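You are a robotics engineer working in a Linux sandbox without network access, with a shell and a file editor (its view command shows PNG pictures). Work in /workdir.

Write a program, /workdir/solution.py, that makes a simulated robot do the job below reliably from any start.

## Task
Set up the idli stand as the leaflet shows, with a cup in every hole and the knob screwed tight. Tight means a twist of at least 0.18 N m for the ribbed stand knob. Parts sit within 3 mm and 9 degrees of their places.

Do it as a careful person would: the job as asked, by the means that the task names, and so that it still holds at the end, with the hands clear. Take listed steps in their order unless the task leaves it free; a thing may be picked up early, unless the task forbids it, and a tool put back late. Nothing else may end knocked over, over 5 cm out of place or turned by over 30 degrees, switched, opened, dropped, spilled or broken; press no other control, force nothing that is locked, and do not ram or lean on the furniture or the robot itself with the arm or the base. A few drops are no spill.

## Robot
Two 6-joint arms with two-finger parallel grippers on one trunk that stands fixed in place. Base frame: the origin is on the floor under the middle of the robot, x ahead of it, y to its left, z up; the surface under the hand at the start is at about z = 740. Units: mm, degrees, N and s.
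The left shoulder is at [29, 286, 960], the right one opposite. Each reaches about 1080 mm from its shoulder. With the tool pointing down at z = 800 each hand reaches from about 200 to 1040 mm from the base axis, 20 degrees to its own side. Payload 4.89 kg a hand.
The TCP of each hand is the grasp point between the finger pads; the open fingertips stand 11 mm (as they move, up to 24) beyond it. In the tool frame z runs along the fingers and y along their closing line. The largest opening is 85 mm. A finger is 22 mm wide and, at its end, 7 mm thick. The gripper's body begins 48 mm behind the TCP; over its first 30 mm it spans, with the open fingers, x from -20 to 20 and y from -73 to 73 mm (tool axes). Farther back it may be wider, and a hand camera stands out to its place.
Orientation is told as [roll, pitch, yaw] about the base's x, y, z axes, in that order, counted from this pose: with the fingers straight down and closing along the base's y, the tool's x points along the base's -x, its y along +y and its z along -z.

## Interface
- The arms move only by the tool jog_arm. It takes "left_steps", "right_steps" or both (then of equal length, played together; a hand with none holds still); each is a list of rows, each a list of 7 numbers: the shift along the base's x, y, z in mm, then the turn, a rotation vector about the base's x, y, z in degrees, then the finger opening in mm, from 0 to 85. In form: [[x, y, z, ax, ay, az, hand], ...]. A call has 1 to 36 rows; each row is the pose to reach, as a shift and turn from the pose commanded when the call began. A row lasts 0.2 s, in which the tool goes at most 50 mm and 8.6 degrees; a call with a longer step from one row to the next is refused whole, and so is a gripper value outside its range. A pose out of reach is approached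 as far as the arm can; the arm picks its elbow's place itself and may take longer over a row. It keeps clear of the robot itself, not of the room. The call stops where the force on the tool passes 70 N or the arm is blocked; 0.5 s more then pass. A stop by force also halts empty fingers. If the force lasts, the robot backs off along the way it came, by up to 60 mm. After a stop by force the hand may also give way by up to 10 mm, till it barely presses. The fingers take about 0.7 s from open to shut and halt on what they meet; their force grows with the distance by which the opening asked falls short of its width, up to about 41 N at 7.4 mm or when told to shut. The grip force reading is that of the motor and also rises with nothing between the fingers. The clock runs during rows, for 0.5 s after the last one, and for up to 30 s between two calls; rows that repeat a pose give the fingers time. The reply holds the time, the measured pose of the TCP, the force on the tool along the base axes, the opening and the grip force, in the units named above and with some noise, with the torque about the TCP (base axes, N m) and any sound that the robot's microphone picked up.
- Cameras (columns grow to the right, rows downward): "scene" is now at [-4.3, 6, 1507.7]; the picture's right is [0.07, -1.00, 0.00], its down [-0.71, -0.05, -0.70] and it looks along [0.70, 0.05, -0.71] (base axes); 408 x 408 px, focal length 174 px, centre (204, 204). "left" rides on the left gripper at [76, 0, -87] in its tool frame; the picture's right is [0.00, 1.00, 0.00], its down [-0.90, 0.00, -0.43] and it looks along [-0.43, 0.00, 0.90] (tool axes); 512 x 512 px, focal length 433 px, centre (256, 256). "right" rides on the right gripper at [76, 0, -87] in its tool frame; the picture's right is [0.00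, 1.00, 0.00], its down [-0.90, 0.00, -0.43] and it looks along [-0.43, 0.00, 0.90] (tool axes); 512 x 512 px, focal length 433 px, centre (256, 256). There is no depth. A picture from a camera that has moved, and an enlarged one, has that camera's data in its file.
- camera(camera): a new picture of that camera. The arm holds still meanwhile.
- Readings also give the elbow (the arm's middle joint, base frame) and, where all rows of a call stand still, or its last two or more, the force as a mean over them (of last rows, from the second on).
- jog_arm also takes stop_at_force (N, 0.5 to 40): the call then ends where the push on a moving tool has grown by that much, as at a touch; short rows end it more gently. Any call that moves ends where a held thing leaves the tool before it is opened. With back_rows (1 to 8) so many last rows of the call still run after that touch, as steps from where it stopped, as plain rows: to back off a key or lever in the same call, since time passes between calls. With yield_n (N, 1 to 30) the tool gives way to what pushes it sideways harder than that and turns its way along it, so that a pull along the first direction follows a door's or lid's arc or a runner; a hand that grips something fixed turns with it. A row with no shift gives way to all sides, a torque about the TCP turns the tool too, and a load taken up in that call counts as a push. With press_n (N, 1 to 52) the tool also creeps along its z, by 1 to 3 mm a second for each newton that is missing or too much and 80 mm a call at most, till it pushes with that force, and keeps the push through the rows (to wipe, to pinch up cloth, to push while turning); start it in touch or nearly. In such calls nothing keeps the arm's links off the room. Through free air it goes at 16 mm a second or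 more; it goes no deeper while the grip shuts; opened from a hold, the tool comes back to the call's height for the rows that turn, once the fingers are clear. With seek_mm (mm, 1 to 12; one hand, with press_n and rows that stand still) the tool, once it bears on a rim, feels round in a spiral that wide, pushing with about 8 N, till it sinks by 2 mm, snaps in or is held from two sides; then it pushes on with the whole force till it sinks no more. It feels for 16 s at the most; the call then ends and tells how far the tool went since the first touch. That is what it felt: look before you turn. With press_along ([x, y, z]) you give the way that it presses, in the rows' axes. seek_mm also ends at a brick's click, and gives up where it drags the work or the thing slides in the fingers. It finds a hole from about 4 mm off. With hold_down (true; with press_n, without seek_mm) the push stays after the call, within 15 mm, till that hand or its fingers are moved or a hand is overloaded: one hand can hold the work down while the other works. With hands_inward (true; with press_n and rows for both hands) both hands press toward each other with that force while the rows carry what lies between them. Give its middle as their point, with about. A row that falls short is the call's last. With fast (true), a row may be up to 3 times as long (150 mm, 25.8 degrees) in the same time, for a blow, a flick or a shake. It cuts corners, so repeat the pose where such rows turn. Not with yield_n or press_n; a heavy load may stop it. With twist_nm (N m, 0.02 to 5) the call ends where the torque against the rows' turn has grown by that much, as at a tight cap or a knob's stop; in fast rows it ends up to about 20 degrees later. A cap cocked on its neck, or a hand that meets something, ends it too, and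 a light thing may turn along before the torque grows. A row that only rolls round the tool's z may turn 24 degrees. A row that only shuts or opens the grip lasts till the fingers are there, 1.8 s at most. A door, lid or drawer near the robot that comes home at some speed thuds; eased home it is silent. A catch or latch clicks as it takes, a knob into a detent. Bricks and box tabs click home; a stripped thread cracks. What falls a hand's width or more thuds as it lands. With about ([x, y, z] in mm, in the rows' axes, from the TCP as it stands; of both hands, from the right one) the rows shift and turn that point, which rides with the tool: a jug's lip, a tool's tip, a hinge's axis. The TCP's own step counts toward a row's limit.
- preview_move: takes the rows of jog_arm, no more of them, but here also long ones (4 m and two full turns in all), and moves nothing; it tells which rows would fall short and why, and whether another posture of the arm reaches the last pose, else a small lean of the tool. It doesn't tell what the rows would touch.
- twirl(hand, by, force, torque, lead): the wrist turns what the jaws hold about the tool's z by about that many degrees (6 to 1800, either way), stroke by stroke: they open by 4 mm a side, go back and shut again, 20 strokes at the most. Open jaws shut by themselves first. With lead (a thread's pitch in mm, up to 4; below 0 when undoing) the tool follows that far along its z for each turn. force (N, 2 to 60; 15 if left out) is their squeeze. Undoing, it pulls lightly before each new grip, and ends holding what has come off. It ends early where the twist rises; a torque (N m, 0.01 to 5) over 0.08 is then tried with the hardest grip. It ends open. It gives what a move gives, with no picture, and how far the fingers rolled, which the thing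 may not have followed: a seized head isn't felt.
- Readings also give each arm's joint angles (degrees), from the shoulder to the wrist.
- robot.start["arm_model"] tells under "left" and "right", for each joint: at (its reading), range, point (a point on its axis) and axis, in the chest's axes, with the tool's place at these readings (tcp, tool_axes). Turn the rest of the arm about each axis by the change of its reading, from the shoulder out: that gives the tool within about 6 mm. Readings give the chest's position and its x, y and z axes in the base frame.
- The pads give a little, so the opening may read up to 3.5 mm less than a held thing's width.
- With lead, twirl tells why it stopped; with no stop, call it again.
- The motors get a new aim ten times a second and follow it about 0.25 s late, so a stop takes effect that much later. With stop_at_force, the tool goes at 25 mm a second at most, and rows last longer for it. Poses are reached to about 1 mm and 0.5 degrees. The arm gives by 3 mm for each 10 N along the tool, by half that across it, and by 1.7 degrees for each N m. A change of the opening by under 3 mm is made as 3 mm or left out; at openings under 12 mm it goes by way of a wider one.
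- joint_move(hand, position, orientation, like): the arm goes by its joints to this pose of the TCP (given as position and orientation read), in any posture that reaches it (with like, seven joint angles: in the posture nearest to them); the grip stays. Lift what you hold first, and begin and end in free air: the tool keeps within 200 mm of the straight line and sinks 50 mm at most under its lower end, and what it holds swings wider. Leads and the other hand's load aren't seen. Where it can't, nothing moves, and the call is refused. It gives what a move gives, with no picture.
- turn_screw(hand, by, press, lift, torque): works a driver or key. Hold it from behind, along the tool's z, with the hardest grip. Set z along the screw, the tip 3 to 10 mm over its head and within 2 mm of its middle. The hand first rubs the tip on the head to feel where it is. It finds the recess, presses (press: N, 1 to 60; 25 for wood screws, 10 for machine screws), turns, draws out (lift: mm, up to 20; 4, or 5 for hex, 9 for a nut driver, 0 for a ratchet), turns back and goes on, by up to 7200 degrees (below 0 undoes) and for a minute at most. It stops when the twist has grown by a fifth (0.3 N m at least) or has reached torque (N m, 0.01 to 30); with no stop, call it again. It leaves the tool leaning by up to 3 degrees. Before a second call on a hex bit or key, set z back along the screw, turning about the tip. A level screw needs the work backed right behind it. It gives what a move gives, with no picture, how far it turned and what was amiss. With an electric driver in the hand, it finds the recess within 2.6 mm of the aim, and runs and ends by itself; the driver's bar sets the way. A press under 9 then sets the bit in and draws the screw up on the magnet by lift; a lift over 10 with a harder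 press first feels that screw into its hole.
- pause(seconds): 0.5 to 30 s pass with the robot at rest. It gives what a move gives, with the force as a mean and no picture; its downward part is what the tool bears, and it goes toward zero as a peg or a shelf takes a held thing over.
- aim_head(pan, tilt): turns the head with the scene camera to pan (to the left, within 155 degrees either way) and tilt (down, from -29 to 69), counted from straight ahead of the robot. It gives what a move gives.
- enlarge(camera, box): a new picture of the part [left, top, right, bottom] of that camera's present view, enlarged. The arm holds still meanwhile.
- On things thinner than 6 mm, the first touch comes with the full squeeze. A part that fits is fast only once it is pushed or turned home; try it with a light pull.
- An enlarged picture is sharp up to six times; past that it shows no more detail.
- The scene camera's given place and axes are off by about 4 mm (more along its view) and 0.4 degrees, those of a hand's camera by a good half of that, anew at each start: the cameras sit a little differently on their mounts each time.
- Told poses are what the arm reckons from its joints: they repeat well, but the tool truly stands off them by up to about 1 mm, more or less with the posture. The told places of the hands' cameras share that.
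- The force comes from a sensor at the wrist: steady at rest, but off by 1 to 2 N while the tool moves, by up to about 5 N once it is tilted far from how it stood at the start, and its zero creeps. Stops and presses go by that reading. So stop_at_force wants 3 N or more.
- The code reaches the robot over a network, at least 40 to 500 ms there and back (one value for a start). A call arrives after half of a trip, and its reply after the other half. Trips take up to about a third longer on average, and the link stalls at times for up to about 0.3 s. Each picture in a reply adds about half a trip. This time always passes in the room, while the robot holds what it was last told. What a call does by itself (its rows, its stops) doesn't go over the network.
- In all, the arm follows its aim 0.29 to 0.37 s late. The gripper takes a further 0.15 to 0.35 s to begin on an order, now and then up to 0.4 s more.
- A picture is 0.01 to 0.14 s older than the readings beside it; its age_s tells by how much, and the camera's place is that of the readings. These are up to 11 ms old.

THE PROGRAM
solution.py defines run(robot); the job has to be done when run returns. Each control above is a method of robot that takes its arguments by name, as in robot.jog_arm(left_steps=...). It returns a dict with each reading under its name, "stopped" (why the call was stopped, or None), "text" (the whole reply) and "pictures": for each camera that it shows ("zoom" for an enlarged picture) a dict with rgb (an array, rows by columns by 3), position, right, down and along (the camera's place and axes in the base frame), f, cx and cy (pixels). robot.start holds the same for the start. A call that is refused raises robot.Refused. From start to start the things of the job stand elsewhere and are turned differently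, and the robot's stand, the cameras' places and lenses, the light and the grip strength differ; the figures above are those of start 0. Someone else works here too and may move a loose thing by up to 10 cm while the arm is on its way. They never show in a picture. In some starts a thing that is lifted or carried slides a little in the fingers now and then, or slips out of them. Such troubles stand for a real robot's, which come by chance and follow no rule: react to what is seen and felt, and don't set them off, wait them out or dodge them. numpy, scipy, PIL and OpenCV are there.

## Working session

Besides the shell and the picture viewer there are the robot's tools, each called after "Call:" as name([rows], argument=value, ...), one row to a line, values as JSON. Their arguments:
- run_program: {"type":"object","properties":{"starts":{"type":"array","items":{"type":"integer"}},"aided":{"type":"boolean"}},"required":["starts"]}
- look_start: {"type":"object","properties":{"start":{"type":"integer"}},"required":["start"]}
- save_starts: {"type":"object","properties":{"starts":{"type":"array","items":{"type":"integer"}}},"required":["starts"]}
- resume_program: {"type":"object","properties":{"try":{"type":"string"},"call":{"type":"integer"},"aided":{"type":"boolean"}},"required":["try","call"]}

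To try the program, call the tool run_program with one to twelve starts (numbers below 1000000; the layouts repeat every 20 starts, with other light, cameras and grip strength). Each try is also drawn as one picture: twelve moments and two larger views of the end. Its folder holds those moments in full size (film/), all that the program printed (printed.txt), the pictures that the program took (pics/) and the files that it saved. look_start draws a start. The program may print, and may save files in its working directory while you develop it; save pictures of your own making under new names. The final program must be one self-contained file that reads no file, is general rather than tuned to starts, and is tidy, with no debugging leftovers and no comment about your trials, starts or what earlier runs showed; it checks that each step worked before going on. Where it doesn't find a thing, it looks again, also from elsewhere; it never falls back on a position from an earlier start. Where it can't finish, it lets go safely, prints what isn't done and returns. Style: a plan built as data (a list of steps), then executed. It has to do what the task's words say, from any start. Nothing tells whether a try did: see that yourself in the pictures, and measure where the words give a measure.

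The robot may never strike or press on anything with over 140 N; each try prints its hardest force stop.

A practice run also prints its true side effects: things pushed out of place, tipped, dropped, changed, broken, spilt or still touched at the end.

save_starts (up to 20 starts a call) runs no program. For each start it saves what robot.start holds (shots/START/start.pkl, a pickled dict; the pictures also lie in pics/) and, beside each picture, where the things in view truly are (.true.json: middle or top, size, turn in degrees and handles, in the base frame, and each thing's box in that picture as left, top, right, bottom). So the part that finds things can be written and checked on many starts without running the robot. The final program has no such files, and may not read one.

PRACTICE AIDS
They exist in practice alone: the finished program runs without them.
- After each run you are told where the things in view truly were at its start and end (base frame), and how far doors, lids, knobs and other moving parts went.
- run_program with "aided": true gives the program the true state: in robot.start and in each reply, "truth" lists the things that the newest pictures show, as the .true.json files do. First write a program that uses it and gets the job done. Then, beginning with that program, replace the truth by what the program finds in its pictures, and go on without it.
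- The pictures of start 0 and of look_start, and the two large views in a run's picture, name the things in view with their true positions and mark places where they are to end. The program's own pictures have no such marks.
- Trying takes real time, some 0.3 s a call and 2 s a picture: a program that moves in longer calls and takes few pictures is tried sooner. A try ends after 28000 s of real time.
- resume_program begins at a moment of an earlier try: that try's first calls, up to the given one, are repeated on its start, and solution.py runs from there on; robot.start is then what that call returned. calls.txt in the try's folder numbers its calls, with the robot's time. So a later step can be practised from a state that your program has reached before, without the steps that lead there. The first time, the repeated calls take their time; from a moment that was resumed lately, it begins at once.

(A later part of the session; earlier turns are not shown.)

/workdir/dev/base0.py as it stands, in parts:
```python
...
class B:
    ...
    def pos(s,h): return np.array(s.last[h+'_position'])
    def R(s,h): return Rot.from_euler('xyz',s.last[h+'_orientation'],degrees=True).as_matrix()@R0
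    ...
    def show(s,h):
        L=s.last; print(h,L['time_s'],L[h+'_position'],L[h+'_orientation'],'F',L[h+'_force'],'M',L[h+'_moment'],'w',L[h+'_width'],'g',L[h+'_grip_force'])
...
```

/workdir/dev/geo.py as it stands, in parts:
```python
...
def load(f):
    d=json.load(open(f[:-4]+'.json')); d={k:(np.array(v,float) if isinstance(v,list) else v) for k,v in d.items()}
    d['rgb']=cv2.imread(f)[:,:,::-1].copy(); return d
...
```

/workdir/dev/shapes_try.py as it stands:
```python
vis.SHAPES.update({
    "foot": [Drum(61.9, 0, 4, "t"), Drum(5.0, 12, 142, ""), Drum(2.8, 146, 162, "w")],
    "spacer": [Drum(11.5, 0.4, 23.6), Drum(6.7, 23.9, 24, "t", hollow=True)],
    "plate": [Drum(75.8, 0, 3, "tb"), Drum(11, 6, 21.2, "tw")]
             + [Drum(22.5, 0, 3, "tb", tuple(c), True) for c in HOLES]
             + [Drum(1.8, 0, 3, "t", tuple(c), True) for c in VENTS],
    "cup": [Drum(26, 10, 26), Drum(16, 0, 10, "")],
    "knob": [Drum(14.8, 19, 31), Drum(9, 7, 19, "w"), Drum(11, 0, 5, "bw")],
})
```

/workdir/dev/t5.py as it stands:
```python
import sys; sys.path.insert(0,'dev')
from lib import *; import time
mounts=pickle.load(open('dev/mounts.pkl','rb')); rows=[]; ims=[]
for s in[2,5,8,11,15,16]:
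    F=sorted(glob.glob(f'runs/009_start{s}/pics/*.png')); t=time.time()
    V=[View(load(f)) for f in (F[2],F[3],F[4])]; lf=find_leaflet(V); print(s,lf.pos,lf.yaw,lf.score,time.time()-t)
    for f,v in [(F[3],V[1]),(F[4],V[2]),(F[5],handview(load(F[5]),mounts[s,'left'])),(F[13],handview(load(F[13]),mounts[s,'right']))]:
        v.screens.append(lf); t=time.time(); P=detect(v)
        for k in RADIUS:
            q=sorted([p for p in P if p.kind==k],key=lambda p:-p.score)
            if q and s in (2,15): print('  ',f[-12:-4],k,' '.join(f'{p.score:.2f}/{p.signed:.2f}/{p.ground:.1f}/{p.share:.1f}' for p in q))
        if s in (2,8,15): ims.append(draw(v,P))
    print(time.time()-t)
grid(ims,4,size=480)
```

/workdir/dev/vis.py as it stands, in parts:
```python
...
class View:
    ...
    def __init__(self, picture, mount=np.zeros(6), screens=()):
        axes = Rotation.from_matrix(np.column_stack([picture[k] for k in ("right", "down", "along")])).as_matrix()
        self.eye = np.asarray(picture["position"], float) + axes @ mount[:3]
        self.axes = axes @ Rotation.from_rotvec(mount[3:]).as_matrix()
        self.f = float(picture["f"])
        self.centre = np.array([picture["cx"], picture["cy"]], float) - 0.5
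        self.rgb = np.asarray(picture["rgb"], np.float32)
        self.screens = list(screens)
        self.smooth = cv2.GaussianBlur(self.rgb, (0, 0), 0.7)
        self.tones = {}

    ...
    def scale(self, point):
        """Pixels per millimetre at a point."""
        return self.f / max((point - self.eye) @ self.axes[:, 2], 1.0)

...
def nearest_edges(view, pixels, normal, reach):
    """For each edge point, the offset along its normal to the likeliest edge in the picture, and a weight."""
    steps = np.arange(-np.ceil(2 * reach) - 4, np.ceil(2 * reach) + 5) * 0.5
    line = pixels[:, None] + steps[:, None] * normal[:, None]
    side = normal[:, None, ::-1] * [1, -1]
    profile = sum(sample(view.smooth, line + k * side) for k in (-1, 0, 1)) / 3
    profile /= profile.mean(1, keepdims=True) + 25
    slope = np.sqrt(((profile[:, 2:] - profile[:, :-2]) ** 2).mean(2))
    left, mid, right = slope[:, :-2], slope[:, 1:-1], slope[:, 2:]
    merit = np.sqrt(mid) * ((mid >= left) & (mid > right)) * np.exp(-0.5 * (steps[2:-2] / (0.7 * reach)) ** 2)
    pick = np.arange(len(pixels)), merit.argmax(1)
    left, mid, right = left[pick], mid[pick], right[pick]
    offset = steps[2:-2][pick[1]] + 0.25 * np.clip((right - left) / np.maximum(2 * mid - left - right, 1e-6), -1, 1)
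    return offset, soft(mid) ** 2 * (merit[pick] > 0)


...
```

```bash
cd /workdir/dev; mkdir -p old; cp p1_model.py p2_vision.py p3_hand.py old/; mv vis.py t1.py t2.py t3.py t4.py t5.py shapes_try.py old/
cat > p1_model.py <<'E'
"""Sets up the idli stand as its leaflet shows: three tiers of spacer, plate and four cups, then the knob.

Every part is found by fitting its known outline to camera pictures, is measured again in the fingers, and is
carried all the way to its seat. Lengths are in mm, angles in degrees, forces in N, torques in N m.
"""
from dataclasses import dataclass, replace
from itertools import product

import cv2
import numpy as np
from scipy import ndimage
from scipy.optimize import least_squares
from scipy.spatial.transform import Rotation

# ---------------------------------------------------------------------------------------------- geometry

UP = np.array([0.0, 0.0, 1.0])


class Trouble(Exception):
    """Something did not go as it should."""


def unit(vectors):
    return vectors / np.maximum(np.linalg.norm(vectors, axis=-1, keepdims=True), 1e-9)


def turn(axis, degrees):
    return Rotation.from_euler(axis, degrees, degrees=True).as_matrix()


def rotvec(rot):
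    return Rotation.from_matrix(rot).as_rotvec(degrees=True)


def wrap(degrees, period=360.0):
    return (degrees + period / 2) % period - period / 2


def bearing(vector):
    return np.degrees(np.arctan2(vector[1], vector[0]))


def apart(a, b):
    """The level distance between two points."""
    return float(np.hypot(a[0] - b[0], a[1] - b[1]))


def circle(count):
    angle = (np.arange(count) + 0.5) * 2 * np.pi / max(count, 1)
    return np.column_stack([np.cos(angle), np.sin(angle), 0 * angle])


def slab(start, way, low, high):
    """Where lines enter and leave the layer between two values."""
    way = np.where(np.abs(way) < 1e-9, 1e-9, way)
    first, second = (low - start) / way, (high - start) / way
    return np.minimum(first, second), np.maximum(first, second)


def stacked(rows):
    return tuple(np.vstack(column) for column in zip(*rows))


@dataclass(eq=False)
class Pose:
    pos: np.ndarray
    rot: np.ndarray

    @property
    def yaw(self):
        return bearing(self.rot[:, 0])

    @property
    def tilt(self):
        return np.degrees(np.arccos(np.clip(self.rot[2, 2], -1, 1)))

    def local(self, points):
        return (points - self.pos) @ self.rot

    def world(self, points):
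        return self.pos + np.asarray(points) @ self.rot.T

    def shifted(self, shift):
        return replace(self, pos=self.pos + shift)

    def spun(self, degrees):
        return replace(self, rot=self.rot @ turn("z", degrees))

    def carry(self, other):
        """A thing that is given in this frame, in the world."""
        return replace(other, pos=self.world(other.pos), rot=self.rot @ other.rot)

    def relative(self, other):
        """A thing that is given in the world, in this frame."""
        return replace(other, pos=self.local(other.pos), rot=self.rot.T @ other.rot)

    def inverse(self):
        return Pose(-self.pos @ self.rot, self.rot.T)


# ---------------------------------------------------------------------------------------------- the kit

TABLE = 740.0
TRAY = TABLE + 4.0
WORK_AREA = ((330.0, 1150.0), (-600.0, 800.0))

HEIGHT = {"foot": 163.0, "spacer": 24.0, "plate": 22.0, "cup": 26.0, "knob": 32.0}
RADIUS = {"foot": 62.0, "spacer": 11.5, "plate": 76.0, "cup": 26.0, "knob": 15.0}
FOOT_SEAT = 12.0
ROD_SHOULDER = 142.0
ROD_CORNERS = 4.0 * np.sqrt(2) * circle(4)
CUP_SINK = 7.0
HOLES = 47.5 * circle(4)
VENTS = [radius * turn("z", angle)[:, 0] for angle in (0, 90, 180, 270) for radius in (52.5, 60.5, 68.5)]


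@dataclass(frozen=True)
class Drum:
    """A cylinder in a part's frame; `edges` names what shows of it: top, bottom, wall."""
    radius: float
    bottom: float
    top: float
    edges: str = "tbw"
    centre: tuple = (0.0, 0.0)
    hollow: bool = False


SHAPES = {
    "foot": [Drum(62, 0, 6, "t"), Drum(5.5, 6, ROD_SHOULDER, ""), Drum(2.9, 146, 162, "w")],
    "spacer": [Drum(11.5, 0.4, 23.6), Drum(6.6, 23.9, 24, "t", hollow=True)],
    "plate": [Drum(75.8, 0, 3, "tb"), Drum(11, 6, 21.2, "tw")]
    + [Drum(22.6, 0, 3, "tb", tuple(centre[:2]), True) for centre in HOLES]
    + [Drum(1.8, 0, 3, "t", tuple(centre[:2]), True) for centre in VENTS],
    "cup": [Drum(26, 10, 26), Drum(16, 0, 10, "")],
    "knob": [Drum(15, 19, 31), Drum(9, 7, 19, "w"), Drum(10.9, 0, 5, "bw")],
}


@dataclass(eq=False)
class Part(Pose):
    """A part at a pose: `pos` is the middle of its underside, the z of `rot` its axis."""
    kind: str
    score: float = 0.0

    @classmethod
    def upright(cls, kind, pos, yaw=0.0):
        return cls(np.array(pos, float), turn("z", yaw), kind)

    @property
    def middle(self):
        return self.world(UP * HEIGHT[self.kind] / 2)

    def solids(self):
        return [drum for drum in SHAPES[self.kind] if not drum.hollow]

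    def skin(self):
        """Points on the part's rims and on its thin walls, to keep clear of."""
        rings = [drum.radius * circle(int(1.2 * drum.radius) + 3) + height * UP for drum in self.solids()
                 for height in np.linspace(drum.bottom, drum.top, 2 + int((drum.top - drum.bottom) / 10))]
        return self.world(np.vstack(rings))

    def distance(self, points):
        """How far the points lie from the part; below 0 inside it."""
        local = self.local(points)
        radial, height = np.hypot(local[:, 0], local[:, 1]), local[:, 2]
        beyond = np.array([[radial - d.radius, np.maximum(d.bottom - height, height - d.top)] for d in self.solids()])
        return (np.linalg.norm(np.maximum(beyond, 0), axis=1) + np.minimum(beyond.max(1), 0)).min(0)

    def hides(self, points, eye):
        """Which of the points the part hides from the eye."""
        start = self.local(points)
        way = self.local(eye) - start
        square = (way[:, :2] ** 2).sum(1) + 1e-9
        closest = -(way[:, :2] * start[:, :2]).sum(1) / square
        hidden = np.zeros(len(points), bool)
        for drum in self.solids():
            enter, leave = slab(start[:, 2], way[:, 2], drum.bottom + 0.05, drum.top - 0.05)
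            excess = ((start[:, :2] ** 2).sum(1) - (drum.radius - 0.1) ** 2) / square
            half = np.sqrt(np.maximum(closest ** 2 - excess, 0))
            enter = np.maximum(np.maximum(enter, closest - half), 0)
            leave = np.minimum(np.minimum(leave, closest + half), 1)
            blocked = leave > enter
            ends = start[:, :2] + np.stack([enter, leave])[..., None] * way[:, :2]
            for hole in SHAPES[self.kind]:
                if hole.hollow and hole.bottom <= drum.bottom and blocked.any():
                    blocked &= (np.linalg.norm(ends - hole.centre, axis=2) > hole.radius + 0.1).any(0)
            hidden |= blocked
        return hidden

    def outline(self, eye, spacing):
        """Points on the part's edges as the eye sees them, with their tangents and outward directions."""
        seen_from = self.local(eye)
        reach = np.hypot(*seen_from[:2])
        rows = []
        for drum in SHAPES[self.kind]:
            out = circle(int(min(2 * np.pi * drum.radius / spacing, 96)))
            for letter, height in (("t", drum.top), ("b", drum.bottom)):
                if letter in drum.edges and len(out) >= 6:
                    rim = [*drum.centre, height] + drum.radius * out
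                    rows.append((rim, np.cross(UP, out), -out if drum.hollow else out))
            if "w" in drum.edges and reach > 2 * drum.radius:
                heights = np.arange(drum.bottom + spacing / 2, drum.top, spacing)[:, None]
                for side in (-1, 1):
                    out = turn("z", bearing(seen_from) + side * np.degrees(np.arccos(drum.radius / reach)))[:, 0]
                    rows.append((drum.radius * out + heights * UP, UP + 0 * heights, out + 0 * heights))
        points, along, out = stacked(rows)
        return self.world(points), along @ self.rot.T, out @ self.rot.T


@dataclass(eq=False)
class Stand(Part):
    """The foot, turned as its square rod is, and the parts on it in its own frame."""
    load: tuple = ()

    def members(self):
        return [Part(self.pos, self.rot, "foot")] + [self.carry(part) for part in self.load]

    def skin(self):
        return np.vstack([part.skin() for part in self.members()])

    def distance(self, points):
        return np.min([part.distance(points) for part in self.members()], 0)

    def hides(self, points, eye):
        return np.any([part.hides(points, eye) for part in self.members()], 0)

    def outline(self, eye, spacing):
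        rows = [part.outline(eye, spacing) for part in self.members()]
        heights = np.arange(FOOT_SEAT + 4, ROD_SHOULDER - 2, spacing)[:, None]
        across = unit(np.cross(UP, eye - self.pos))
        corners = ROD_CORNERS @ self.rot.T
        for out in (across, -across):
            corner = corners[(corners @ out).argmax()]
            rows.append((self.pos + corner + heights * UP, UP + 0 * heights, out + 0 * heights))
        return stacked(rows)


class Leaflet(Part):
    """The leaflet on its prop, a wedge: `pos` is the middle of its lower edge, and it leans back along its x."""
    HALF_WIDTH, LENGTH, DEPTH = 210.0, 300.0, 195.0
    SLOPE = turn("y", 29)[:, 2]

    def skin(self):
        top = self.LENGTH * self.SLOPE
        ridge = np.vstack([np.linspace(0, 1, 21)[:, None] * top, np.linspace(top, [self.DEPTH, 0, 0], 18)])
        ribs = [ridge + [0, y, 0] for y in np.linspace(-self.HALF_WIDTH, self.HALF_WIDTH, 22)]
        ends = [ridge * [1, 1, share] + [0, side * self.HALF_WIDTH, 0] for share in (0.2, 0.4, 0.6, 0.8) for side in (-1, 1)]
        return self.world(np.vstack(ribs + ends))

    def hides(self, points, eye):
        start = self.local(points)
        way = self.local(eye) - start
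        front = np.array([-self.SLOPE[2], 0.0, self.SLOPE[0]])
        enter, leave = zip(slab(start @ front, way @ front, -1e4, -1), slab(start[:, 0], way[:, 0], 0, self.DEPTH),
                           slab(start[:, 1], way[:, 1], -self.HALF_WIDTH, self.HALF_WIDTH),
                           slab(start[:, 2], way[:, 2], 0, self.LENGTH * self.SLOPE[2]))
        return np.minimum(np.min(leave, 0), 1) > np.maximum(np.max(enter, 0), 0)

    def outline(self, eye, spacing):
        across = np.array([0.0, 1.0, 0.0])
        lower = np.linspace(-self.HALF_WIDTH, self.HALF_WIDTH, 30)[:, None]
        upright = np.linspace(5, 130, 12)[:, None]
        rows = [(lower * across, across + 0 * lower, -self.SLOPE + 0 * lower)]
        for out in (across, -across):
            rows.append((upright * self.SLOPE + self.HALF_WIDTH * out, self.SLOPE + 0 * upright, out + 0 * upright))
        points, along, out = stacked(rows)
        return self.world(points), along @ self.rot.T, out @ self.rot.T
E
cat > p2_vision.py <<'E'


# ---------------------------------------------------------------------------------------------- seeing

SHADE = {"foot": "pale", "plate": "pale", "cup": "pale", "spacer": "dark", "knob": "dark"}
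LEAST_MATCH = {"leaflet": 0.4, "foot": 0.4, "plate": 0.4, "cup": 0.32, "spacer": 0.3, "knob": 0.3}
# What to look for from afar: the kinds, and the radius, height and blur of the ring that they show as.
RINGS = ((("foot",), 62, 6, 2.5), (("plate",), 76, 7, 2.5), (("cup",), 26, 28, 2.5), (("spacer", "knob"), 13, 14, 4.0))


class View:
    """A picture with its camera's pose, corrected by `mount`, and the things that stand in the camera's way."""

    def __init__(self, picture, mount=np.zeros(6), screens=()):
        axes = Rotation.from_matrix(np.column_stack([picture[k] for k in ("right", "down", "along")])).as_matrix()
        self.eye = np.asarray(picture["position"], float) + axes @ mount[:3]
        self.axes = axes @ Rotation.from_rotvec(mount[3:]).as_matrix()
        self.f = float(picture["f"])
        self.centre = np.array([picture["cx"], picture["cy"]], float) - 0.5
        self.rgb = np.asarray(picture["rgb"], np.float32)
        self.smooth = cv2.GaussianBlur(self.rgb, (0, 0), 0.7)
        self.screens = list(screens)
        self.tones = {}

    def behind(self, *screens):
        """This view with more things in the camera's way."""
        view = copy(self)
        view.screens = self.screens + list(screens)
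        return view

    def tone(self, shade, blur):
        """The picture's smoothed logarithm: in colour, or high where it is pale or where it is dark."""
        level = int(np.clip(round(np.log(max(blur, 0.1) / 0.7) / np.log(1.4)), 0, 9))
        if (shade, level) not in self.tones:
            low, high = self.rgb.min(2), self.rgb.max(2)
            image = {"colour": self.rgb, "pale": low, "dark": 2 * high - low}[shade]
            image = np.log(image + 25) * (-1 if shade == "dark" else 1)
            self.tones[shade, level] = cv2.GaussianBlur(image, (0, 0), 0.7 * 1.4 ** level)
        return self.tones[shade, level]

    def project(self, points):
        local = (points - self.eye) @ self.axes
        return self.centre + self.f * local[..., :2] / np.maximum(local[..., 2:], 1.0)

    def scale(self, point):
        """Pixels per millimetre at a point."""
        return self.f / max((point - self.eye) @ self.axes[:, 2], 30.0)

    def sight(self, point):
        """Axes whose z runs from the camera to a point."""
        along = unit(point - self.eye)
        down = unit(np.cross(along, self.axes[:, 0]))
        return np.column_stack([np.cross(down, along), down, along])

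    def shows(self, points, *more_screens):
        pixels = self.project(points)
        shown = ((pixels > 2) & (pixels < np.array(self.rgb.shape[1::-1]) - 3)).all(-1)
        for screen in (*self.screens, *more_screens):
            shown[shown] = ~screen.hides(points[shown], self.eye)
        return shown

    def edges(self, part, spacing=1.0):
        """The part's edge points that are in view, and their outward normals in the picture."""
        points, along, out = part.outline(self.eye, np.clip(3.0 / self.scale(part.pos), spacing, 8.0))
        shown = self.shows(points, part)
        points, along, out = points[shown], along[shown], out[shown]
        pixels = self.project(points)
        normal = unit(self.project(points + 0.1 * along) - pixels)[:, ::-1] * [1, -1]
        normal[((self.project(points + 0.1 * out) - pixels) * normal).sum(1) < 0] *= -1
        return points, normal


def sample(image, pixels):
    flat = pixels.reshape(-1, pixels.shape[-2], 2).astype(np.float32)
    values = cv2.remap(image, flat, None, cv2.INTER_LINEAR, borderMode=cv2.BORDER_REPLICATE)
    return values.reshape(pixels.shape[:-1] + image.shape[2:])


def contrast(view, points, normal, blur, shade):
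    """How clearly the picture has an edge with the given normal at each point, from -1 to 1."""
    pixels, tone, gap = view.project(points), view.tone(shade, blur), 0.6 + 1.2 * blur
    across, along = (sample(tone, pixels - gap * way) - sample(tone, pixels + gap * way)
                     for way in (normal, normal[:, ::-1] * [1, -1]))
    if shade == "colour":
        across, along = np.sqrt((across ** 2).mean(-1)), np.sqrt((along ** 2).mean(-1))
    return (across - np.abs(along)) / (np.abs(across) + np.abs(along) + 0.12)


def match(view, part, slack=0.5, shade="colour"):
    """How well the picture shows the part at this pose, give or take `slack`."""
    points, normal = view.edges(part)
    if len(points) < 12:
        return 0.0
    return float(contrast(view, points, normal, slack * view.scale(part.pos) / 2, shade).mean())


def search(views, part, span, frame=np.eye(3), shade="colour"):
    """The part at its best shift within a box of half-widths `span` in the frame's axes, coarse to fine."""
    span = np.asarray(span, float)
    while span.max() > 0.8:
        step = min(span.max() / (8 if np.count_nonzero(span) < 3 else 5), 8.0)
        grid = np.meshgrid(*[np.arange(-round(s / step), round(s / step) + 1) * step for s in span])
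        shifts = np.stack(grid, -1).reshape(-1, 3) @ frame.T
        scores = -0.02 * np.linalg.norm(shifts, axis=1) / span.max()
        for view in views:
            points, normal = view.edges(part, max(2.0, step))
            if len(points) >= 4:
                blur = 0.55 * step * view.scale(part.pos)
                scores += contrast(view, points + shifts[:, None], normal, blur, shade).mean(1)
        part = part.shifted(shifts[scores.argmax()])
        span = np.minimum(span, 1.5 * step)
    return part


def best_turn(views, part, angles, slack, shade="colour"):
    """The part turned about its axis by the best of the angles."""
    return max((part.spun(angle) for angle in angles), key=lambda p: sum(match(view, p, slack, shade) for view in views))


def nearest_edges(view, pixels, normal, reach):
    """For each edge point, the offset along its normal to the likeliest edge in the picture, and a weight."""
    steps = np.arange(-np.ceil(2 * reach) - 4, np.ceil(2 * reach) + 5) * 0.5
    line = pixels[:, None] + steps[:, None] * normal[:, None]
    side = normal[:, None, ::-1] * [1, -1]
    profile = sum(sample(view.smooth, line + k * side) for k in (-1, 0, 1)) / 3
    profile /= profile.mean(1, keepdims=True) + 25
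    slope = np.sqrt(((profile[:, 2:] - profile[:, :-2]) ** 2).mean(2))
    left, mid, right, steps = slope[:, :-2], slope[:, 1:-1], slope[:, 2:], steps[2:-2]
    merit = np.sqrt(mid) * ((mid >= left) & (mid > right)) * np.exp(-0.5 * (steps / (0.7 * reach)) ** 2)
    pick = np.arange(len(pixels)), merit.argmax(1)
    left, mid, right = left[pick], mid[pick], right[pick]
    offset = steps[pick[1]] + 0.25 * np.clip((right - left) / np.maximum(2 * mid - left - right, 1e-6), -1, 1)
    return offset, mid / (mid + 0.03) * (merit[pick] > 0)


def edge_equations(view, part, reach):
    """The part's edge points, their motion in the picture per mm, the motion wanted, and a weight."""
    points, normal = view.edges(part)
    if len(points) < 4:
        return np.zeros((0, 3)), np.zeros((0, 3)), np.zeros(0), np.zeros(0)
    pixels, scale = view.project(points), view.scale(part.pos)
    reach = max(1.5, reach * scale)
    offset, weight = nearest_edges(view, pixels, normal, reach)
    pull = np.stack([((view.project(points + 0.01 * e) - pixels) * normal).sum(1) / 0.01 for e in np.eye(3)], 1)
    return points, pull, offset, weight / (1 + (offset / (0.4 * reach)) ** 2) / (1 + 0.15 * scale)


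def refine(views, part, doubt, frame=np.eye(3)):
    """The part fitted to the pictures' edges. `doubt` bounds its shift and its turn, in the frame's axes."""
    doubt = np.concatenate([doubt[:3], np.radians(doubt[3:])])
    change, fitted = np.zeros(6), part
    for reach in (2.0, 1.5, 1.0, 0.7, 0.5, 0.5):
        matrix, wanted = np.eye(6), -change
        for view in views:
            points, pull, offset, weight = edge_equations(view, fitted, reach)
            rows = np.hstack([pull @ frame, np.cross(points - fitted.pos, pull) @ frame]) * doubt * weight[:, None]
            matrix, wanted = matrix + rows.T @ rows, wanted + rows.T @ (offset * weight)
        change = change + np.linalg.solve(matrix, wanted)
        shift, spin = (change * doubt).reshape(2, 3) @ frame.T
        fitted = replace(part, pos=part.pos + shift, rot=Rotation.from_rotvec(spin).as_matrix() @ part.rot)
    return replace(fitted, score=max(match(view, fitted) for view in views))


def is_seen(part):
    return part.score >= LEAST_MATCH[part.kind]


def locate(view, part, span):
    """An upright part fitted to a close picture, from a guess that is good to `span`."""
    part = search([view], part, (span, span, 0), view.sight(part.middle))
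    if part.kind == "plate":
        part = best_turn([view], part, range(-45, 45, 3), 2.0)
    part = search([view], part, (3, 3, 8), view.sight(part.middle))
    return refine([view], part, (3, 3, 3, 0, 0, 3 * (part.kind == "plate")))


def on_tray(view, part):
    """Whether the green tray, rather than the brown table, shows round a part."""
    ring = part.middle + (RADIUS[part.kind] + 9) * circle(32)
    ring[:, 2] = TRAY
    ring = ring[view.shows(ring, part)]
    if len(ring) < 4:
        return True
    red, green, _ = sample(view.tone("colour", 1.0), view.project(ring)).T
    return np.median(green - red) > -0.05


def round_spots(view, shade, radius, height, blur, cell=2.5):
    """Places in the work area where the picture shows something round of this size and shade, likeliest first."""
    x, y = np.meshgrid(*[np.arange(low, high, cell) for low, high in WORK_AREA], indexing="ij")
    points = np.stack([x, y, np.full_like(x, TABLE + height)], -1)
    shown = view.shows(points[::2, ::2].reshape(-1, 3)).reshape(x[::2, ::2].shape).repeat(2, 0).repeat(2, 1)
    if not shown.any():
        return []
    flat = sample(view.tone(shade, view.scale(points[shown].mean(0))), view.project(points))
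    slope = np.stack([ndimage.gaussian_filter(flat, blur / cell, order) for order in ((1, 0), (0, 1))]) * blur / cell
    slope *= shown / (np.hypot(*slope) + 0.06)
    half = int(radius / cell) + 2
    offsets = np.mgrid[-half:half + 1, -half:half + 1]
    ring = np.exp(-(np.hypot(*offsets) - radius / cell) ** 2)
    inward = (-offsets / np.maximum(np.hypot(*offsets), 1) * ring / ring.sum()).astype(np.float32)
    score = sum(cv2.filter2D(g, -1, k, borderType=cv2.BORDER_CONSTANT) for g, k in zip(slope, inward))
    peaks = (score == ndimage.maximum_filter(score, int(1.2 * radius / cell))) & (score > 0.3) & shown
    return [np.array([*point[:2], TRAY]) for point in points[peaks][np.argsort(-score[peaks])]]


def resting(view, kind, spot):
    """A part of this kind fitted near a spot, standing on what its surroundings show."""
    span = 16 if SHADE[kind] == "dark" else 6
    part = search([view], Part.upright(kind, spot), (span, span, 0), shade=SHADE[kind])
    if kind == "plate":
        part = best_turn([view], part, range(-45, 45, 4), 4.0, "pale")
    level = TRAY if kind != "foot" and on_tray(view, part) else TABLE
    sight = part.middle - view.eye
    part = search([view], part.shifted(sight * (level - part.pos[2]) / sight[2]), (3, 3, 0))
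    return refine([view], part, (2, 2, 0, 0, 0, 3 * (kind == "plate")))


def overlaps(part, others):
    return any(apart(part.middle, other.middle) < RADIUS[other.kind] + 0.6 * RADIUS[part.kind] for other in others)


def detect(views, known=()):
    """The parts that the pictures show besides the known ones, large ones first."""
    found = []
    for kinds, *ring in RINGS:
        taken, guesses = [*known, *found], []
        for view in views:
            spots = [spot for spot in round_spots(view, SHADE[kinds[0]], *ring)
                     if not overlaps(Part.upright(kinds[0], spot), taken)]
            guesses += [resting(view, kind, spot) for spot in spots[:20] for kind in kinds]
        for guess in sorted(filter(is_seen, guesses), key=lambda part: -part.score):
            if not overlaps(guess, [*known, *found]):
                found.append(guess)
    return found


def find_leaflet(view):
    """The leaflet's pose from a picture of the table."""
    guesses = [search([view], Leaflet.upright("leaflet", (x, y, TABLE + 2), yaw), (80, 100, 0), shade="pale")
               for x, y, yaw in product((750, 900, 1050), (-150, 50, 250, 450), range(-12, 13, 6))]
    leaflet = max(guesses, key=lambda guess: match(view, guess, 8.0, "pale"))
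    for _ in range(2):
        leaflet = best_turn([view], leaflet, np.arange(-3, 3.1, 0.5), 4.0, "pale")
        leaflet = search([view], leaflet, (12, 12, 0), shade="pale")
    return replace(leaflet, score=match(view, leaflet, 8.0, "pale"))


def rod_turn(views, stand, lowest):
    """The square rod's turn and how clearly it shows, from its edges above a height in pictures from two sides."""
    angles, offsets, shifts = np.arange(-45, 45, 0.5), np.arange(-9, 9, 0.05), np.arange(-2, 2, 0.05)
    heights = np.arange(lowest, ROD_SHOULDER - 3, 0.5)
    merit = np.zeros(len(angles))
    for view in views:
        toward = (view.eye - stand.pos) * [1, 1, 0]
        frame = np.column_stack([unit(np.cross(UP, toward)), unit(toward)])
        axis = stand.pos + heights[:, None] * UP
        points = axis[view.shows(axis), None] + offsets[:, None] * frame[:, 0]
        if len(points) < 20:
            return stand.yaw, 0.0
        slope = np.gradient(sample(view.tone("colour", 1.0), view.project(points)), 0.05, axis=1)
        slope = np.sqrt((ndimage.uniform_filter1d(slope, 9, axis=0) ** 2).mean(2))
        profile = (slope / (slope + 0.25)).mean(0)
        for index, angle in enumerate(angles):
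            across, nearer = (ROD_CORNERS @ turn("z", angle).T @ frame).T
            across = across / (1 - nearer / np.linalg.norm(toward))
            edges = np.array([across.min(), across.max(), across[nearer.argmax()]])
            weights = [1, 1, 0.4 * min(np.abs(edges[:2] - edges[2]).min(), 1)]
            strength = np.interp(edges + shifts[:, None], offsets, profile) - np.median(profile)
            merit[index] += (strength @ weights).max() / len(views)
    return stand.yaw + wrap(angles[merit.argmax()] - stand.yaw, 90), merit.max()


def calibrate(views, part):
    """How a hand's camera sits on its mount, from pictures of one resting part, and where that part is."""
    spread = np.array([3, 3, 4, *np.radians([0.3] * 3), 20, 20, 0.3])
    seen = []
    for view in views:
        found = locate(view, part, 20)
        if not is_seen(found):
            raise Trouble(f"the {part.kind} does not show from all sides")
        points, pull, offset, weight = edge_equations(view, found, 0.7)
        yaw = wrap(found.yaw - part.yaw, 90)
        seen.append((view, (points - found.pos) @ turn("z", yaw), points, pull, offset, weight * np.sqrt(30 / len(points))))

    def misfit(scaled):
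        x = scaled * spread
        pose = Pose(part.pos + [*x[6:8], 0], turn("z", np.degrees(x[8]) * (part.kind == "plate")))
        errors = [scaled]
        for view, shape, points, pull, offset, weight in seen:
            in_camera = ((pose.world(shape) - view.eye) @ view.axes - x[:3]) @ Rotation.from_rotvec(x[3:6]).as_matrix()
            errors.append((((view.eye + in_camera @ view.axes.T - points) * pull).sum(1) - offset) * weight)
        return np.concatenate(errors)

    fit = least_squares(misfit, np.zeros(9), loss="soft_l1")
    if np.sqrt((fit.fun[9:] ** 2).sum() / len(views)) > 2.0:
        raise Trouble(f"the pictures of the {part.kind} disagree")
    x = fit.x * spread
    return x[:6], part.shifted([*x[6:8], 0])
E
sed -i 's/^from dataclasses import dataclass, replace/from copy import copy\nfrom dataclasses import dataclass, replace/' p1_model.py
cat > p3_hand.py <<'E'


# ---------------------------------------------------------------------------------------------- the hand and the arm

DOWN = np.diag([-1.0, 1.0, -1.0])
CAMERA_AT = np.array([76.0, 0.0, -87.0])
CAMERA_AXES = np.column_stack([[0.0, 1.0, 0.0], [-0.902, 0.0, -0.431], [-0.431, 0.0, 0.902]])
CAMERA_F, CAMERA_SIZE = 433.0, 512
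SIDE = {"left": 1.0, "right": -1.0}
SHOULDER = {hand: np.array([60.0, 420.0 * side, 960.0]) for hand, side in SIDE.items()}
WRIST_BACK, WRIST_LINK, WRIST_OFFSET, ARM_REACH = 242.0, 99.7, 133.3, 808.0
TRAY_RIM = TABLE + 12.0


def attitude(yaw, lean=0.0):
    """The tool turned from straight down by `yaw`, and leaning back so that its camera comes lower."""
    return turn("z", yaw) @ turn("y", -lean) @ DOWN


def backed(pose, distance):
    """The tool drawn back along its fingers."""
    return pose.shifted(-distance * pose.rot[:, 2])


def fingertip(opening):
    """How far the fingertips stand beyond the TCP."""
    return 24.3 - 13.3 * (opening / 85.0) ** 2.3


def hand_boxes(opening):
    """One half of the hand as boxes in the tool frame; the first three make up a finger."""
    half, tip = opening / 2, fingertip(opening)
    return np.array([[[-11, half, tip - 38], [11, half + 7.5, tip]],
                     [[-8, half, tip - 45], [8, half + 14.5, tip - 6]],
                     [[-20, half, -50], [20, min(half + 45, 73), tip - 38]],
                     [[-20, -1, -100], [20, 73, -48]],
                     [[-55.5, -16, -126], [-30, 16, -81.5]],
                     [[37, -16, -123], [72, 16, -108]],
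                     [[64, -16, -120], [100, 16, -82]]])


@dataclass(eq=False)
class Fingers(Pose):
    """The fingers as they stand in the way of their hand's camera."""
    opening: float

    def hides(self, points, eye):
        start = self.local(points)
        way = self.local(eye) - start
        hidden = np.zeros(len(points), bool)
        for mirror, (low, high) in product(([1, 1, 1], [1, -1, 1]), hand_boxes(self.opening)[:3]):
            enter, leave = slab(start * mirror, way * mirror, low - [1.5, 0.7, 1.5], high + 1.5)
            hidden |= np.minimum(leave.min(1), 1) > np.maximum(enter.max(1), 0)
        return hidden


def heading(hand, point):
    """The way that an arm points when its wrist is over a point."""
    way = point - SHOULDER[hand]
    return bearing(way) + SIDE[hand] * np.degrees(np.arcsin(min(WRIST_OFFSET / np.hypot(*way[:2]), 1)))


def wrist_chain(hand, pose):
    """The middle line of the gripper's body and the wrist, or None where the arm cannot take the pose."""
    wrist = backed(pose, WRIST_BACK).pos
    ahead, across, _ = turn("z", heading(hand, wrist)).T
    link = np.cross(across, pose.rot[:, 2])
    joint = wrist + WRIST_LINK * unit(link)
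    stretch = np.hypot((joint - SHOULDER[hand]) @ ahead, joint[2] - SHOULDER[hand][2])
    if not 230 < stretch < ARM_REACH or np.linalg.norm(link) < 0.45 or abs(bearing(link @ pose.rot)) > 165:
        return None
    return np.array([backed(pose, 138).pos, wrist, joint, joint + SIDE[hand] * WRIST_OFFSET * across])


def blend(hand, start, goal, stride=40.0, swing=7.0):
    """Poses in even steps from after `start` to `goal`, with the wrist rolling the way that it can."""
    ends = []
    for pose in (start, goal):
        axis = np.cross(-UP, pose.rot[:, 2])
        lean = unit(axis) * (180 - pose.tilt)
        roll = bearing((Rotation.from_rotvec(-lean, degrees=True).as_matrix() @ pose.rot @ DOWN)[:, 0])
        ahead = heading(hand, pose.pos)
        ends.append(np.array([*pose.pos, *lean @ turn("z", roll), ahead + wrap(roll - ahead)]))
    change = ends[1] - ends[0]
    count = max(np.linalg.norm(change[:3]) / stride, (np.linalg.norm(change[3:6]) + abs(change[6])) / swing, 1)
    return [Pose(row[:3], Rotation.from_rotvec([row[6] * UP, row[3:6]], degrees=True).as_matrix()[0]
                 @ Rotation.from_rotvec(row[3:6], degrees=True).as_matrix() @ DOWN)
            for row in np.linspace(*ends, int(np.ceil(count)) + 1)[1:]]


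class Room:
    """What a hand has to keep clear of."""
    AMPLE = 22.0

    def __init__(self, hand, things):
        self.hand = hand
        self.points = np.vstack([thing.skin() for thing in things])

    def clearance(self, pose, opening, held=None):
        """The least gap between the hand, with what it holds, and the things; far below 0 if out of reach."""
        chain = wrist_chain(self.hand, pose)
        if chain is None:
            return -100.0
        boxes = hand_boxes(opening)
        lowest = pose.pos[2] + boxes.mean(1) * [1, np.sign(-pose.rot[2, 1]), 1] @ pose.rot[2]
        lowest -= (boxes[:, 1] - boxes[:, 0]) @ np.abs(pose.rot[2]) / 2
        gaps = [self.AMPLE, 8 * (lowest[:2].min() - TABLE), lowest[2:].min() - TRAY_RIM, chain[:, 2].min() - 50 - TRAY_RIM]
        for first, second, radius in zip(chain, chain[1:], (40, 52, 52)):
            share = np.clip((self.points - first) @ (second - first) / ((second - first) ** 2).sum(), 0, 1)
            gaps.append(np.linalg.norm(self.points - first - share[:, None] * (second - first), axis=1).min() - radius)
        local = pose.local(self.points)
        local = local[np.linalg.norm(local - [15, 0, -40], axis=1) < 175]
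        if len(local):
            mirrored = np.where([False, True, False], np.abs(local), local)[:, None]
            beyond = np.maximum(boxes[:, 0] - mirrored, mirrored - boxes[:, 1])
            gaps.append((np.linalg.norm(np.maximum(beyond, 0), axis=2) + np.minimum(beyond.max(2), 0)).min())
            if held:
                gaps.append(held.distance(local).min())
        return min(gaps)

    def route(self, start, goal, opening, held):
        """The corners of the lowest way that keeps clear: up, across and down, drawn in where the arm is short."""
        ends = [(pose.pos, self.clearance(pose, opening, held)) for pose in (start, goal)]
        best, best_margin = None, -np.inf
        for rise, pull in product((0, 30, 60, 100, 140, 180, 230, 290), (0, 60, 130)):
            level = max(start.pos[2], goal.pos[2], min(start.pos[2], goal.pos[2]) + rise)
            corners = [pose.shifted(pull * unit((SHOULDER[self.hand] - pose.pos) * [1, 1, 0]) + (level - pose.pos[2]) * UP)
                       for pose in (start, goal)]
            margin = np.inf
            for first, second in zip([start, *corners], [*corners, goal]):
                for pose in blend(self.hand, first, second, 20.0, 7.0):
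                    wanted = min(self.AMPLE, *[gap + 0.15 * np.linalg.norm(pose.pos - pos) for pos, gap in ends]) - 2
                    gap = self.clearance(pose, opening, held)
                    margin = min(margin, gap - wanted if gap > min(wanted, 3.0) else -np.inf)
                    if margin <= best_margin:
                        break
            if margin > best_margin:
                best, best_margin = corners, margin
            if margin >= 0:
                break
        if best is None:
            raise Trouble(f"the {self.hand} hand has no clear way")
        return best
E
cat > lib.py <<'E'
import glob,json,pickle,sys,os,time
for _f in sorted(glob.glob('/workdir/dev/p[0-9]_*.py')): exec(compile(open(_f).read(),_f,'exec'))
from geo import load
np.set_printoptions(precision=2,suppress=True,linewidth=170)
def handview(p,m=np.zeros(6),w=85,extra=()):
    A=np.column_stack([p['right'],p['down'],p['along']]); R=A@CAMERA_AXES.T
    return View(p,m,[Fingers(p['position']-R@CAMERA_AT,R,w),*extra])
def draw(v,parts,k=1,txt=True):
    im=cv2.resize(v.rgb[:,:,::-1].astype(np.uint8),None,fx=k,fy=k,interpolation=cv2.INTER_CUBIC)
    for p in parts:
        for u in v.project(v.edges(p)[0]): cv2.circle(im,tuple(int(round(x)) for x in ((u+.5)*k-.5)),1 if k>1 else 0,(0,0,255),-1)
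        if txt: cv2.putText(im,f'{p.kind[:2]}{p.score:.2f}',tuple(int(x*k) for x in v.project(p.pos)),0,.4,(0,255,255),1)
    return im
def grid(ims,cols,out='/workdir/view/a.jpg',size=None):
    if size: ims=[cv2.resize(i,(size,size),interpolation=cv2.INTER_AREA) for i in ims]
    ims=list(ims)
    while len(ims)%cols: ims.append(ims[0]*0)
    cv2.imwrite(out,np.vstack([np.hstack(ims[i:i+cols]) for i in range(0,len(ims),cols)]),[1,88])
E
cat > t6.py <<'E'
import sys; sys.path.insert(0,'dev')
from lib import *
from collections import Counter
ims=[]
for s in[2,5,8,11,15,16]:
    F=sorted(glob.glob(f'runs/009_start{s}/pics/*.png')); t=time.time()
    log=pickle.load(open(f'runs/009_start{s}/log.pkl','rb'))
    T=lambda i,n:[t for t in (log[i][2]['things'] if isinstance(log[i][2],dict) else log[i][2]) if n in t['name']]
    V=[View(load(f)) for f in (F[2],F[3],F[4])]; lf=find_leaflet(V[0]); print(s,lf.pos,round(lf.yaw,1),round(lf.score,2),round(time.time()-t,1))
    t=time.time(); P=detect([v.behind(lf) for v in V[1:]]); print('   ',Counter(p.kind for p in P),' '.join(f'{p.kind[0]}{p.score:.2f}' for p in P),round(time.time()-t,1))
    ims.append(draw(V[1],P+[lf]))
    C=[handview(load(f)) for f in F[6:10]]
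    c=T(3,'plate'); c=min(c,key=lambda t:np.linalg.norm(C[0].project(np.array(t['centre']))-256))
    part=min([p for p in P if p.kind=='plate'],key=lambda p:apart(p.pos,c['centre']))
    try:
        m,pp=calibrate(C,part); print('    cal',m[:3],np.degrees(m[3:]),pp.pos,c['centre'],part.pos)
    except Trouble as e: print('    ',e); m=pickle.load(open('dev/mounts.pkl','rb'))[s,'left']
    f=[p for p in P if p.kind=='foot'][0]; st=Stand(f.pos,f.rot,'foot'); v=handview(load(F[12]),m)
    st=refine([v],search([v],st,(15,15,0)),(3,3,0,0,0,0)); tr=T(1,'foot')[0]
    y,q=rod_turn([handview(load(f),m) for f in F[10:12]],st,70); print('    foot',st.pos,round(st.score,2),tr['centre'],'yaw err',wrap(y-tr['yaw'],90),round(q,2))
grid(ims,3,size=500)
E
cd ..; python3 dev/t6.py
```

```text
2 [917.5 264.5 742. ] 0.5 0.74 0.4
    Counter({'cup': 12, 'plate': 3, 'spacer': 3, 'foot': 1, 'knob': 1}) f0.68 p0.66 p0.64 p0.63 c0.54 c0.52 c0.50 c0.49 c0.49 c0.49 c0.49 c0.49 c0.48 c0.48 c0.47 c0.41 s0.49 k0.48 s0.45 s0.44 1.9
    cal [-1.08  2.1  -5.91] [ 0.07 -0.08  0.01] [620.97 583.6  744.  ] [621.0, 585.0, 755.0] [622.42 582.04 744.  ]
    foot [694.9  222.29 740.  ] 0.56 [697.0, 223.0, 821.0] yaw err 0.0 1.16
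5 [803.   102.22 742.  ] 1.0 0.73 0.3
    Counter({'cup': 12, 'plate': 3, 'spacer': 3, 'foot': 1, 'knob': 1}) f0.68 p0.67 p0.64 p0.62 c0.54 c0.53 c0.53 c0.52 c0.51 c0.51 c0.51 c0.50 c0.50 c0.49 c0.49 c0.47 s0.57 s0.55 s0.50 k0.44 1.8
    cal [ 1.51 -0.12 -2.59] [ 0.25  0.06 -0.03] [499.42 484.92 744.  ] [500.0, 486.0, 755.0] [494.87 479.56 744.  ]
    foot [621.35 102.36 740.  ] 0.53 [623.0, 102.0, 821.0] yaw err 1.0 1.32
8 [972.94 173.56 742.  ] -6.5 0.26 0.4
    Counter({'cup': 12, 'plate': 3, 'spacer': 3, 'foot': 1, 'knob': 1}) f0.67 p0.66 p0.64 p0.62 c0.51 c0.51 c0.51 c0.51 c0.50 c0.50 c0.49 c0.49 c0.48 c0.45 c0.45 c0.45 s0.54 s0.52 s0.38 k0.37 1.7
    cal [-0.04  0.75 -2.54] [ 0.19 -0.06  0.05] [672.28 435.72 744.  ] [671.0, 435.0, 755.0] [667.75 443.24 744.  ]
    foot [826.27  62.4  740.  ] 0.58 [827.0, 61.0, 821.0] yaw err -2.0 1.41
11 [884.22 146.22 742.  ] -2.5 0.72 0.3
    Counter({'cup': 12, 'plate': 3, 'spacer': 3, 'foot': 1, 'knob': 1}) f0.67 p0.68 p0.63 p0.63 c0.54 c0.49 c0.49 c0.48 c0.48 c0.48 c0.48 c0.47 c0.46 c0.45 c0.45 c0.44 s0.54 s0.52 s0.50 k0.38 1.7
    cal [-1.68  0.31 -0.74] [ 0.17 -0.13 -0.01] [566.26 594.84 744.  ] [564.0, 594.0, 755.0] [578.58 600.01 744.  ]
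    foot [667.23 200.93 740.  ] 0.55 [667.0, 200.0, 821.0] yaw err 0.5 1.27
15 [973.5   63.28 742.  ] 2.0 0.73 0.4
    Counter({'cup': 12, 'plate': 3, 'spacer': 3, 'foot': 1}) f0.68 p0.62 p0.59 p0.59 c0.52 c0.51 c0.51 c0.50 c0.49 c0.49 c0.49 c0.49 c0.48 c0.48 c0.48 c0.47 s0.54 s0.52 s0.52 2.0
    cal [-1.27  1.34 -4.15] [ 0.12 -0.01  0.  ] [660.39 488.73 744.  ] [660.0, 487.0, 755.0] [668.6  485.27 744.  ]
    foot [833.86  97.4  740.  ] 0.57 [834.0, 95.0, 821.0] yaw err 0.5 1.42
16 [879.5 157.  742. ] 1.0 0.71 0.4
    Counter({'cup': 12, 'plate': 3, 'spacer': 3, 'foot': 1, 'knob': 1}) f0.68 p0.67 p0.63 p0.63 c0.52 c0.51 c0.51 c0.50 c0.50 c0.50 c0.49 c0.49 c0.48 c0.48 c0.48 c0.47 s0.55 s0.54 s0.51 k0.47 2.1
     the plate does not show from all sides
    foot [734.66 220.77 740.  ] 0.59 [731.0, 222.0, 821.0] yaw err 0.0 0.78
```

```bash
cd /workdir; cat > /tmp/a.py <<'E'
import sys; sys.path.insert(0,'dev')
from lib import *
ims=[]
for s in range(20):
    v=View(load(f'shots/{s}/pics/'+[f for f in os.listdir(f'shots/{s}/pics') if f.endswith('scene.png')][0])); lf=find_leaflet(v); print(s,lf.pos[:2],round(lf.yaw,1),round(lf.score,2),end=' | ')
    if lf.score<.6: ims.append(draw(v,[lf],3)[250:850,300:900])
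grid(ims,3,size=450)
E
python3 /tmp/a.py
```

```text
0 [921.    60.28] 1.5 0.68 | 1 [900.  71.] -1.0 0.71 | 2 [917.5 264.5] 0.5 0.74 | 3 [968.78 117.22] 0.0 0.34 | 4 [820.5  103.56] 0.5 0.75 | 5 [803.   102.22] 1.0 0.73 | 6 [981.22 131.5 ] 2.5 0.7 | 7 [968.22  33.44] 4.5 0.66 | 8 [972.94 173.56] -6.5 0.26 | 9 [956.    66.28] 1.0 0.67 | 10 [914.78 131.5 ] 3.5 0.61 | 11 [884.22 146.22] -2.5 0.72 | 12 [951.5  154.94] 1.5 0.68 | 13 [935.5  132.28] 0.0 0.74 | 14 [882.5  77.5] 4.5 0.64 | 15 [973.5   63.28] 2.0 0.73 | 16 [879.5 157. ] 1.0 0.71 | 17 [908.  77.] -1.0 0.66 | 18 [865.28 110.72] 1.0 0.58 | 19 [871.5 119. ] 0.0 0.72 | 
```

View /workdir/view/a.jpg

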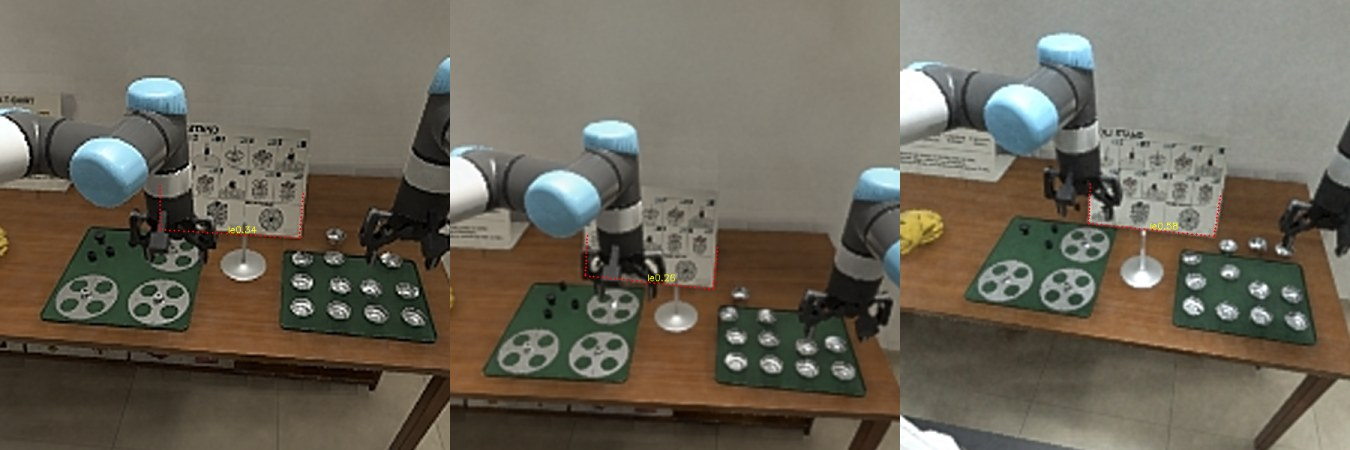

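```bash
cd /workdir; cut -c1-230 runs/007_start0/printed.txt | head -40; echo; cut -c1-230 runs/008_start0/printed.txt | head -50; tail -n 22 runs/008_start0/calls.txt | cut -c1-200
```

```text
left 195.5 [735.3, 49.9, 950.2] [-0.1, 0.2, 0.1] F [-0.2, 0.0, 0.2] M [0.02, -0.02, 0.01] w 29.0 g 40.9
STOP stopped in row 5 (left hand): the force on the tool changed by as much as was asked; the commanded pose now lies on the row's line, as far along as the tool got
   > left joints allow a turn about the tool's z of: [190.0, -150.0]
   > stopped in row 5 (left hand): the force on the tool changed by as much as was asked; the commanded pose now lies on the row's line, as far along as the tool got
left 198.0 [734.5, 50.3, 940.3] [-0.1, 0.1, 0.1] F [0.2, 0.1, 1.3] M [-0.03, 0.0, 0.01] w 29.0 g 41.0
   > fingers rolled: 1070.0
   > strokes: 7
left 267.0 [735.4, 50.4, 937.7] [0.1, 0.2, -169.3] F [-0.2, -0.5, 0.4] M [0.09, -0.03, 0.02] w 43.6 g 0.1
['stopped', 'text', 'time_s', 'chest position', 'chest axes', 'head pan, tilt', 'fingers rolled', 'strokes', 'truth', 'pictures']
   T idli stand foot [735.0, 50.0, 821.0] -12.0 0 [740.0, 903.0]
   > fingers rolled: 900.0
   > strokes: 6
left 333.3 [736.6, 50.4, 936.0] [0.0, -0.2, -169.0] F [-0.2, -0.2, 0.1] M [0.05, -0.03, 0.0] w 43.6 g 0.0
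['stopped', 'text', 'time_s', 'chest position', 'chest axes', 'head pan, tilt', 'fingers rolled', 'strokes', 'truth', 'pictures']
   T idli stand foot [735.0, 50.0, 821.0] -12.0 0 [740.0, 903.0]
   > fingers rolled: 200.0
   > strokes: 4
   > stopped: the twist at the wrist rose to the torque asked for
left 369.9 [735.3, 50.1, 935.8] [-0.1, 0.3, -17.2] F [-0.6, -0.2, 0.6] M [0.03, -0.06, 0.0] w 42.2 g 0.1
['stopped', 'text', 'time_s', 'chest position', 'chest axes', 'head pan, tilt', 'fingers rolled', 'strokes', 'truth', 'pictures']
   T idli stand foot [736.0, 50.0, 821.0] -11.0 0 [740.0, 903.0]

left 377.1 [735.5, 50.2, 935.9] [-0.1, 0.3, -17.2] F [-0.2, 0.0, 0.8] M [0.04, -0.02, -0.01] w 28.7 g 41.1
left 379.4 [735.5, 50.3, 935.9] [-0.1, 0.3, -20.7] F [-0.2, -0.1, 0.4] M [0.04, -0.11, 0.31] w 28.7 g 40.4
left 381.6 [735.4, 50.3, 935.9] [-0.1, 0.3, -24.8] F [-0.1, 0.0, 0.3] M [0.01, -0.06, 0.23] w 28.7 g 40.7
left 383.9 [735.3, 50.4, 935.9] [-0.1, 0.3, -28.7] F [0.0, -0.3, 0.3] M [0.05, -0.04, 0.25] w 28.7 g 41.0
left 386.2 [735.9, 50.7, 935.9] [-0.1, 0.4, -33.1] F [-2.1, 1.7, 0.4] M [0.03, -0.01, 0.09] w 28.7 g 40.8
   T idli stand foot [736.0, 50.0, 821.0] -25.0 0 [740.0, 903.0]
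left 389.1 [736.0, 50.6, 935.9] [-0.1, 0.3, -36.9] F [0.2, -1.0, 0.2] M [0.08, -0.02, 0.2] w 28.7 g 40.4
left 391.3 [736.0, 50.7, 935.9] [-0.1, 0.3, -40.8] F [-0.4, -0.5, 0.8] M [0.08, -0.04, 0.25] w 28.7 g 41.1
left 393.6 [735.9, 51.0, 935.9] [-0.1, 0.3, -44.7] F [-0.2, 0.3, 0.2] M [0.03, -0.09, 0.23] w 28.7 g 41.0
left 395.9 [735.9, 50.2, 936.0] [-0.1, 0.3, -49.0] F [-1.5, -2.1, 0.3] M [0.03, -0.07, 0.16] w 28.7 g 41.0
   T idli stand foot [736.0, 50.0, 821.0] -38.0 0 [740.0, 903.0]
left 398.8 [736.1, 50.6, 936.0] [-0.1, 0.3, -52.7] F [0.5, 1.0, 0.6] M [0.08, -0.06, 0.23] w 28.7 g 40.6
left 401.1 [736.0, 50.3, 936.0] [-0.1, 0.3, -56.7] F [-0.5, -1.2, 0.7] M [0.09, -0.01, 0.2] w 28.7 g 41.0
left 403.3 [736.0, 50.5, 936.1] [-0.1, 0.3, -60.7] F [-0.4, -1.0, 0.3] M [0.1, -0.01, 0.22] w 28.7 g 41.1
left 405.6 [736.0, 50.6, 936.1] [-0.1, 0.3, -64.7] F [-0.3, -0.5, 0.4] M [0.11, 0.0, 0.25] w 28.7 g 40.7
   T idli stand foot [736.0, 50.0, 821.0] -52.0 0 [740.0, 903.0]
left 408.5 [736.0, 50.6, 936.1] [-0.1, 0.3, -69.0] F [0.5, -0.4, 0.2] M [0.05, 0.0, 0.21] w 28.7 g 40.8
left 410.8 [735.9, 50.5, 936.1] [-0.1, 0.3, -72.5] F [-0.5, -0.4, 0.5] M [0.0, -0.04, 0.28] w 28.7 g 40.5
   > left joints allow a turn about the tool's z of: [120.0, -230.0]
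left 412.4 [736.0, 50.5, 936.1] [-0.1, 0.2, -72.7] F [-3.9, 1.8, 23.5] M [0.06, 0.22, 0.19] w 28.7 g 41.1
   > left joints allow a turn about the tool's z of: [80.0, -260.0]
left 419.7 [735.8, 49.1, 934.2] [0.3, 0.1, -110.2] F [-4.2, -1.6, 25.0] M [0.12, 0.14, 0.52] w 29.0 g 41.1
   T idli stand foot [736.0, 50.0, 821.0] -59.0 0 [740.0, 903.0]
111 374.5 s enlarge
112 377.1 s jog_arm
113 379.4 s jog_arm
114 381.6 s jog_arm
115 383.9 s jog_arm
116 386.2 s jog_arm
117 386.6 s enlarge
118 389.1 s jog_arm
119 391.3 s jog_arm
120 393.6 s jog_arm
121 395.9 s jog_arm
122 396.3 s enlarge
123 398.8 s jog_arm
124 401.1 s jog_arm
125 403.3 s jog_arm
126 405.6 s jog_arm
127 406.0 s enlarge
128 408.5 s jog_arm
129 410.8 s jog_arm
130 412.4 s jog_arm
131 419.7 s jog_arm
132 420.1 s enlarge
```

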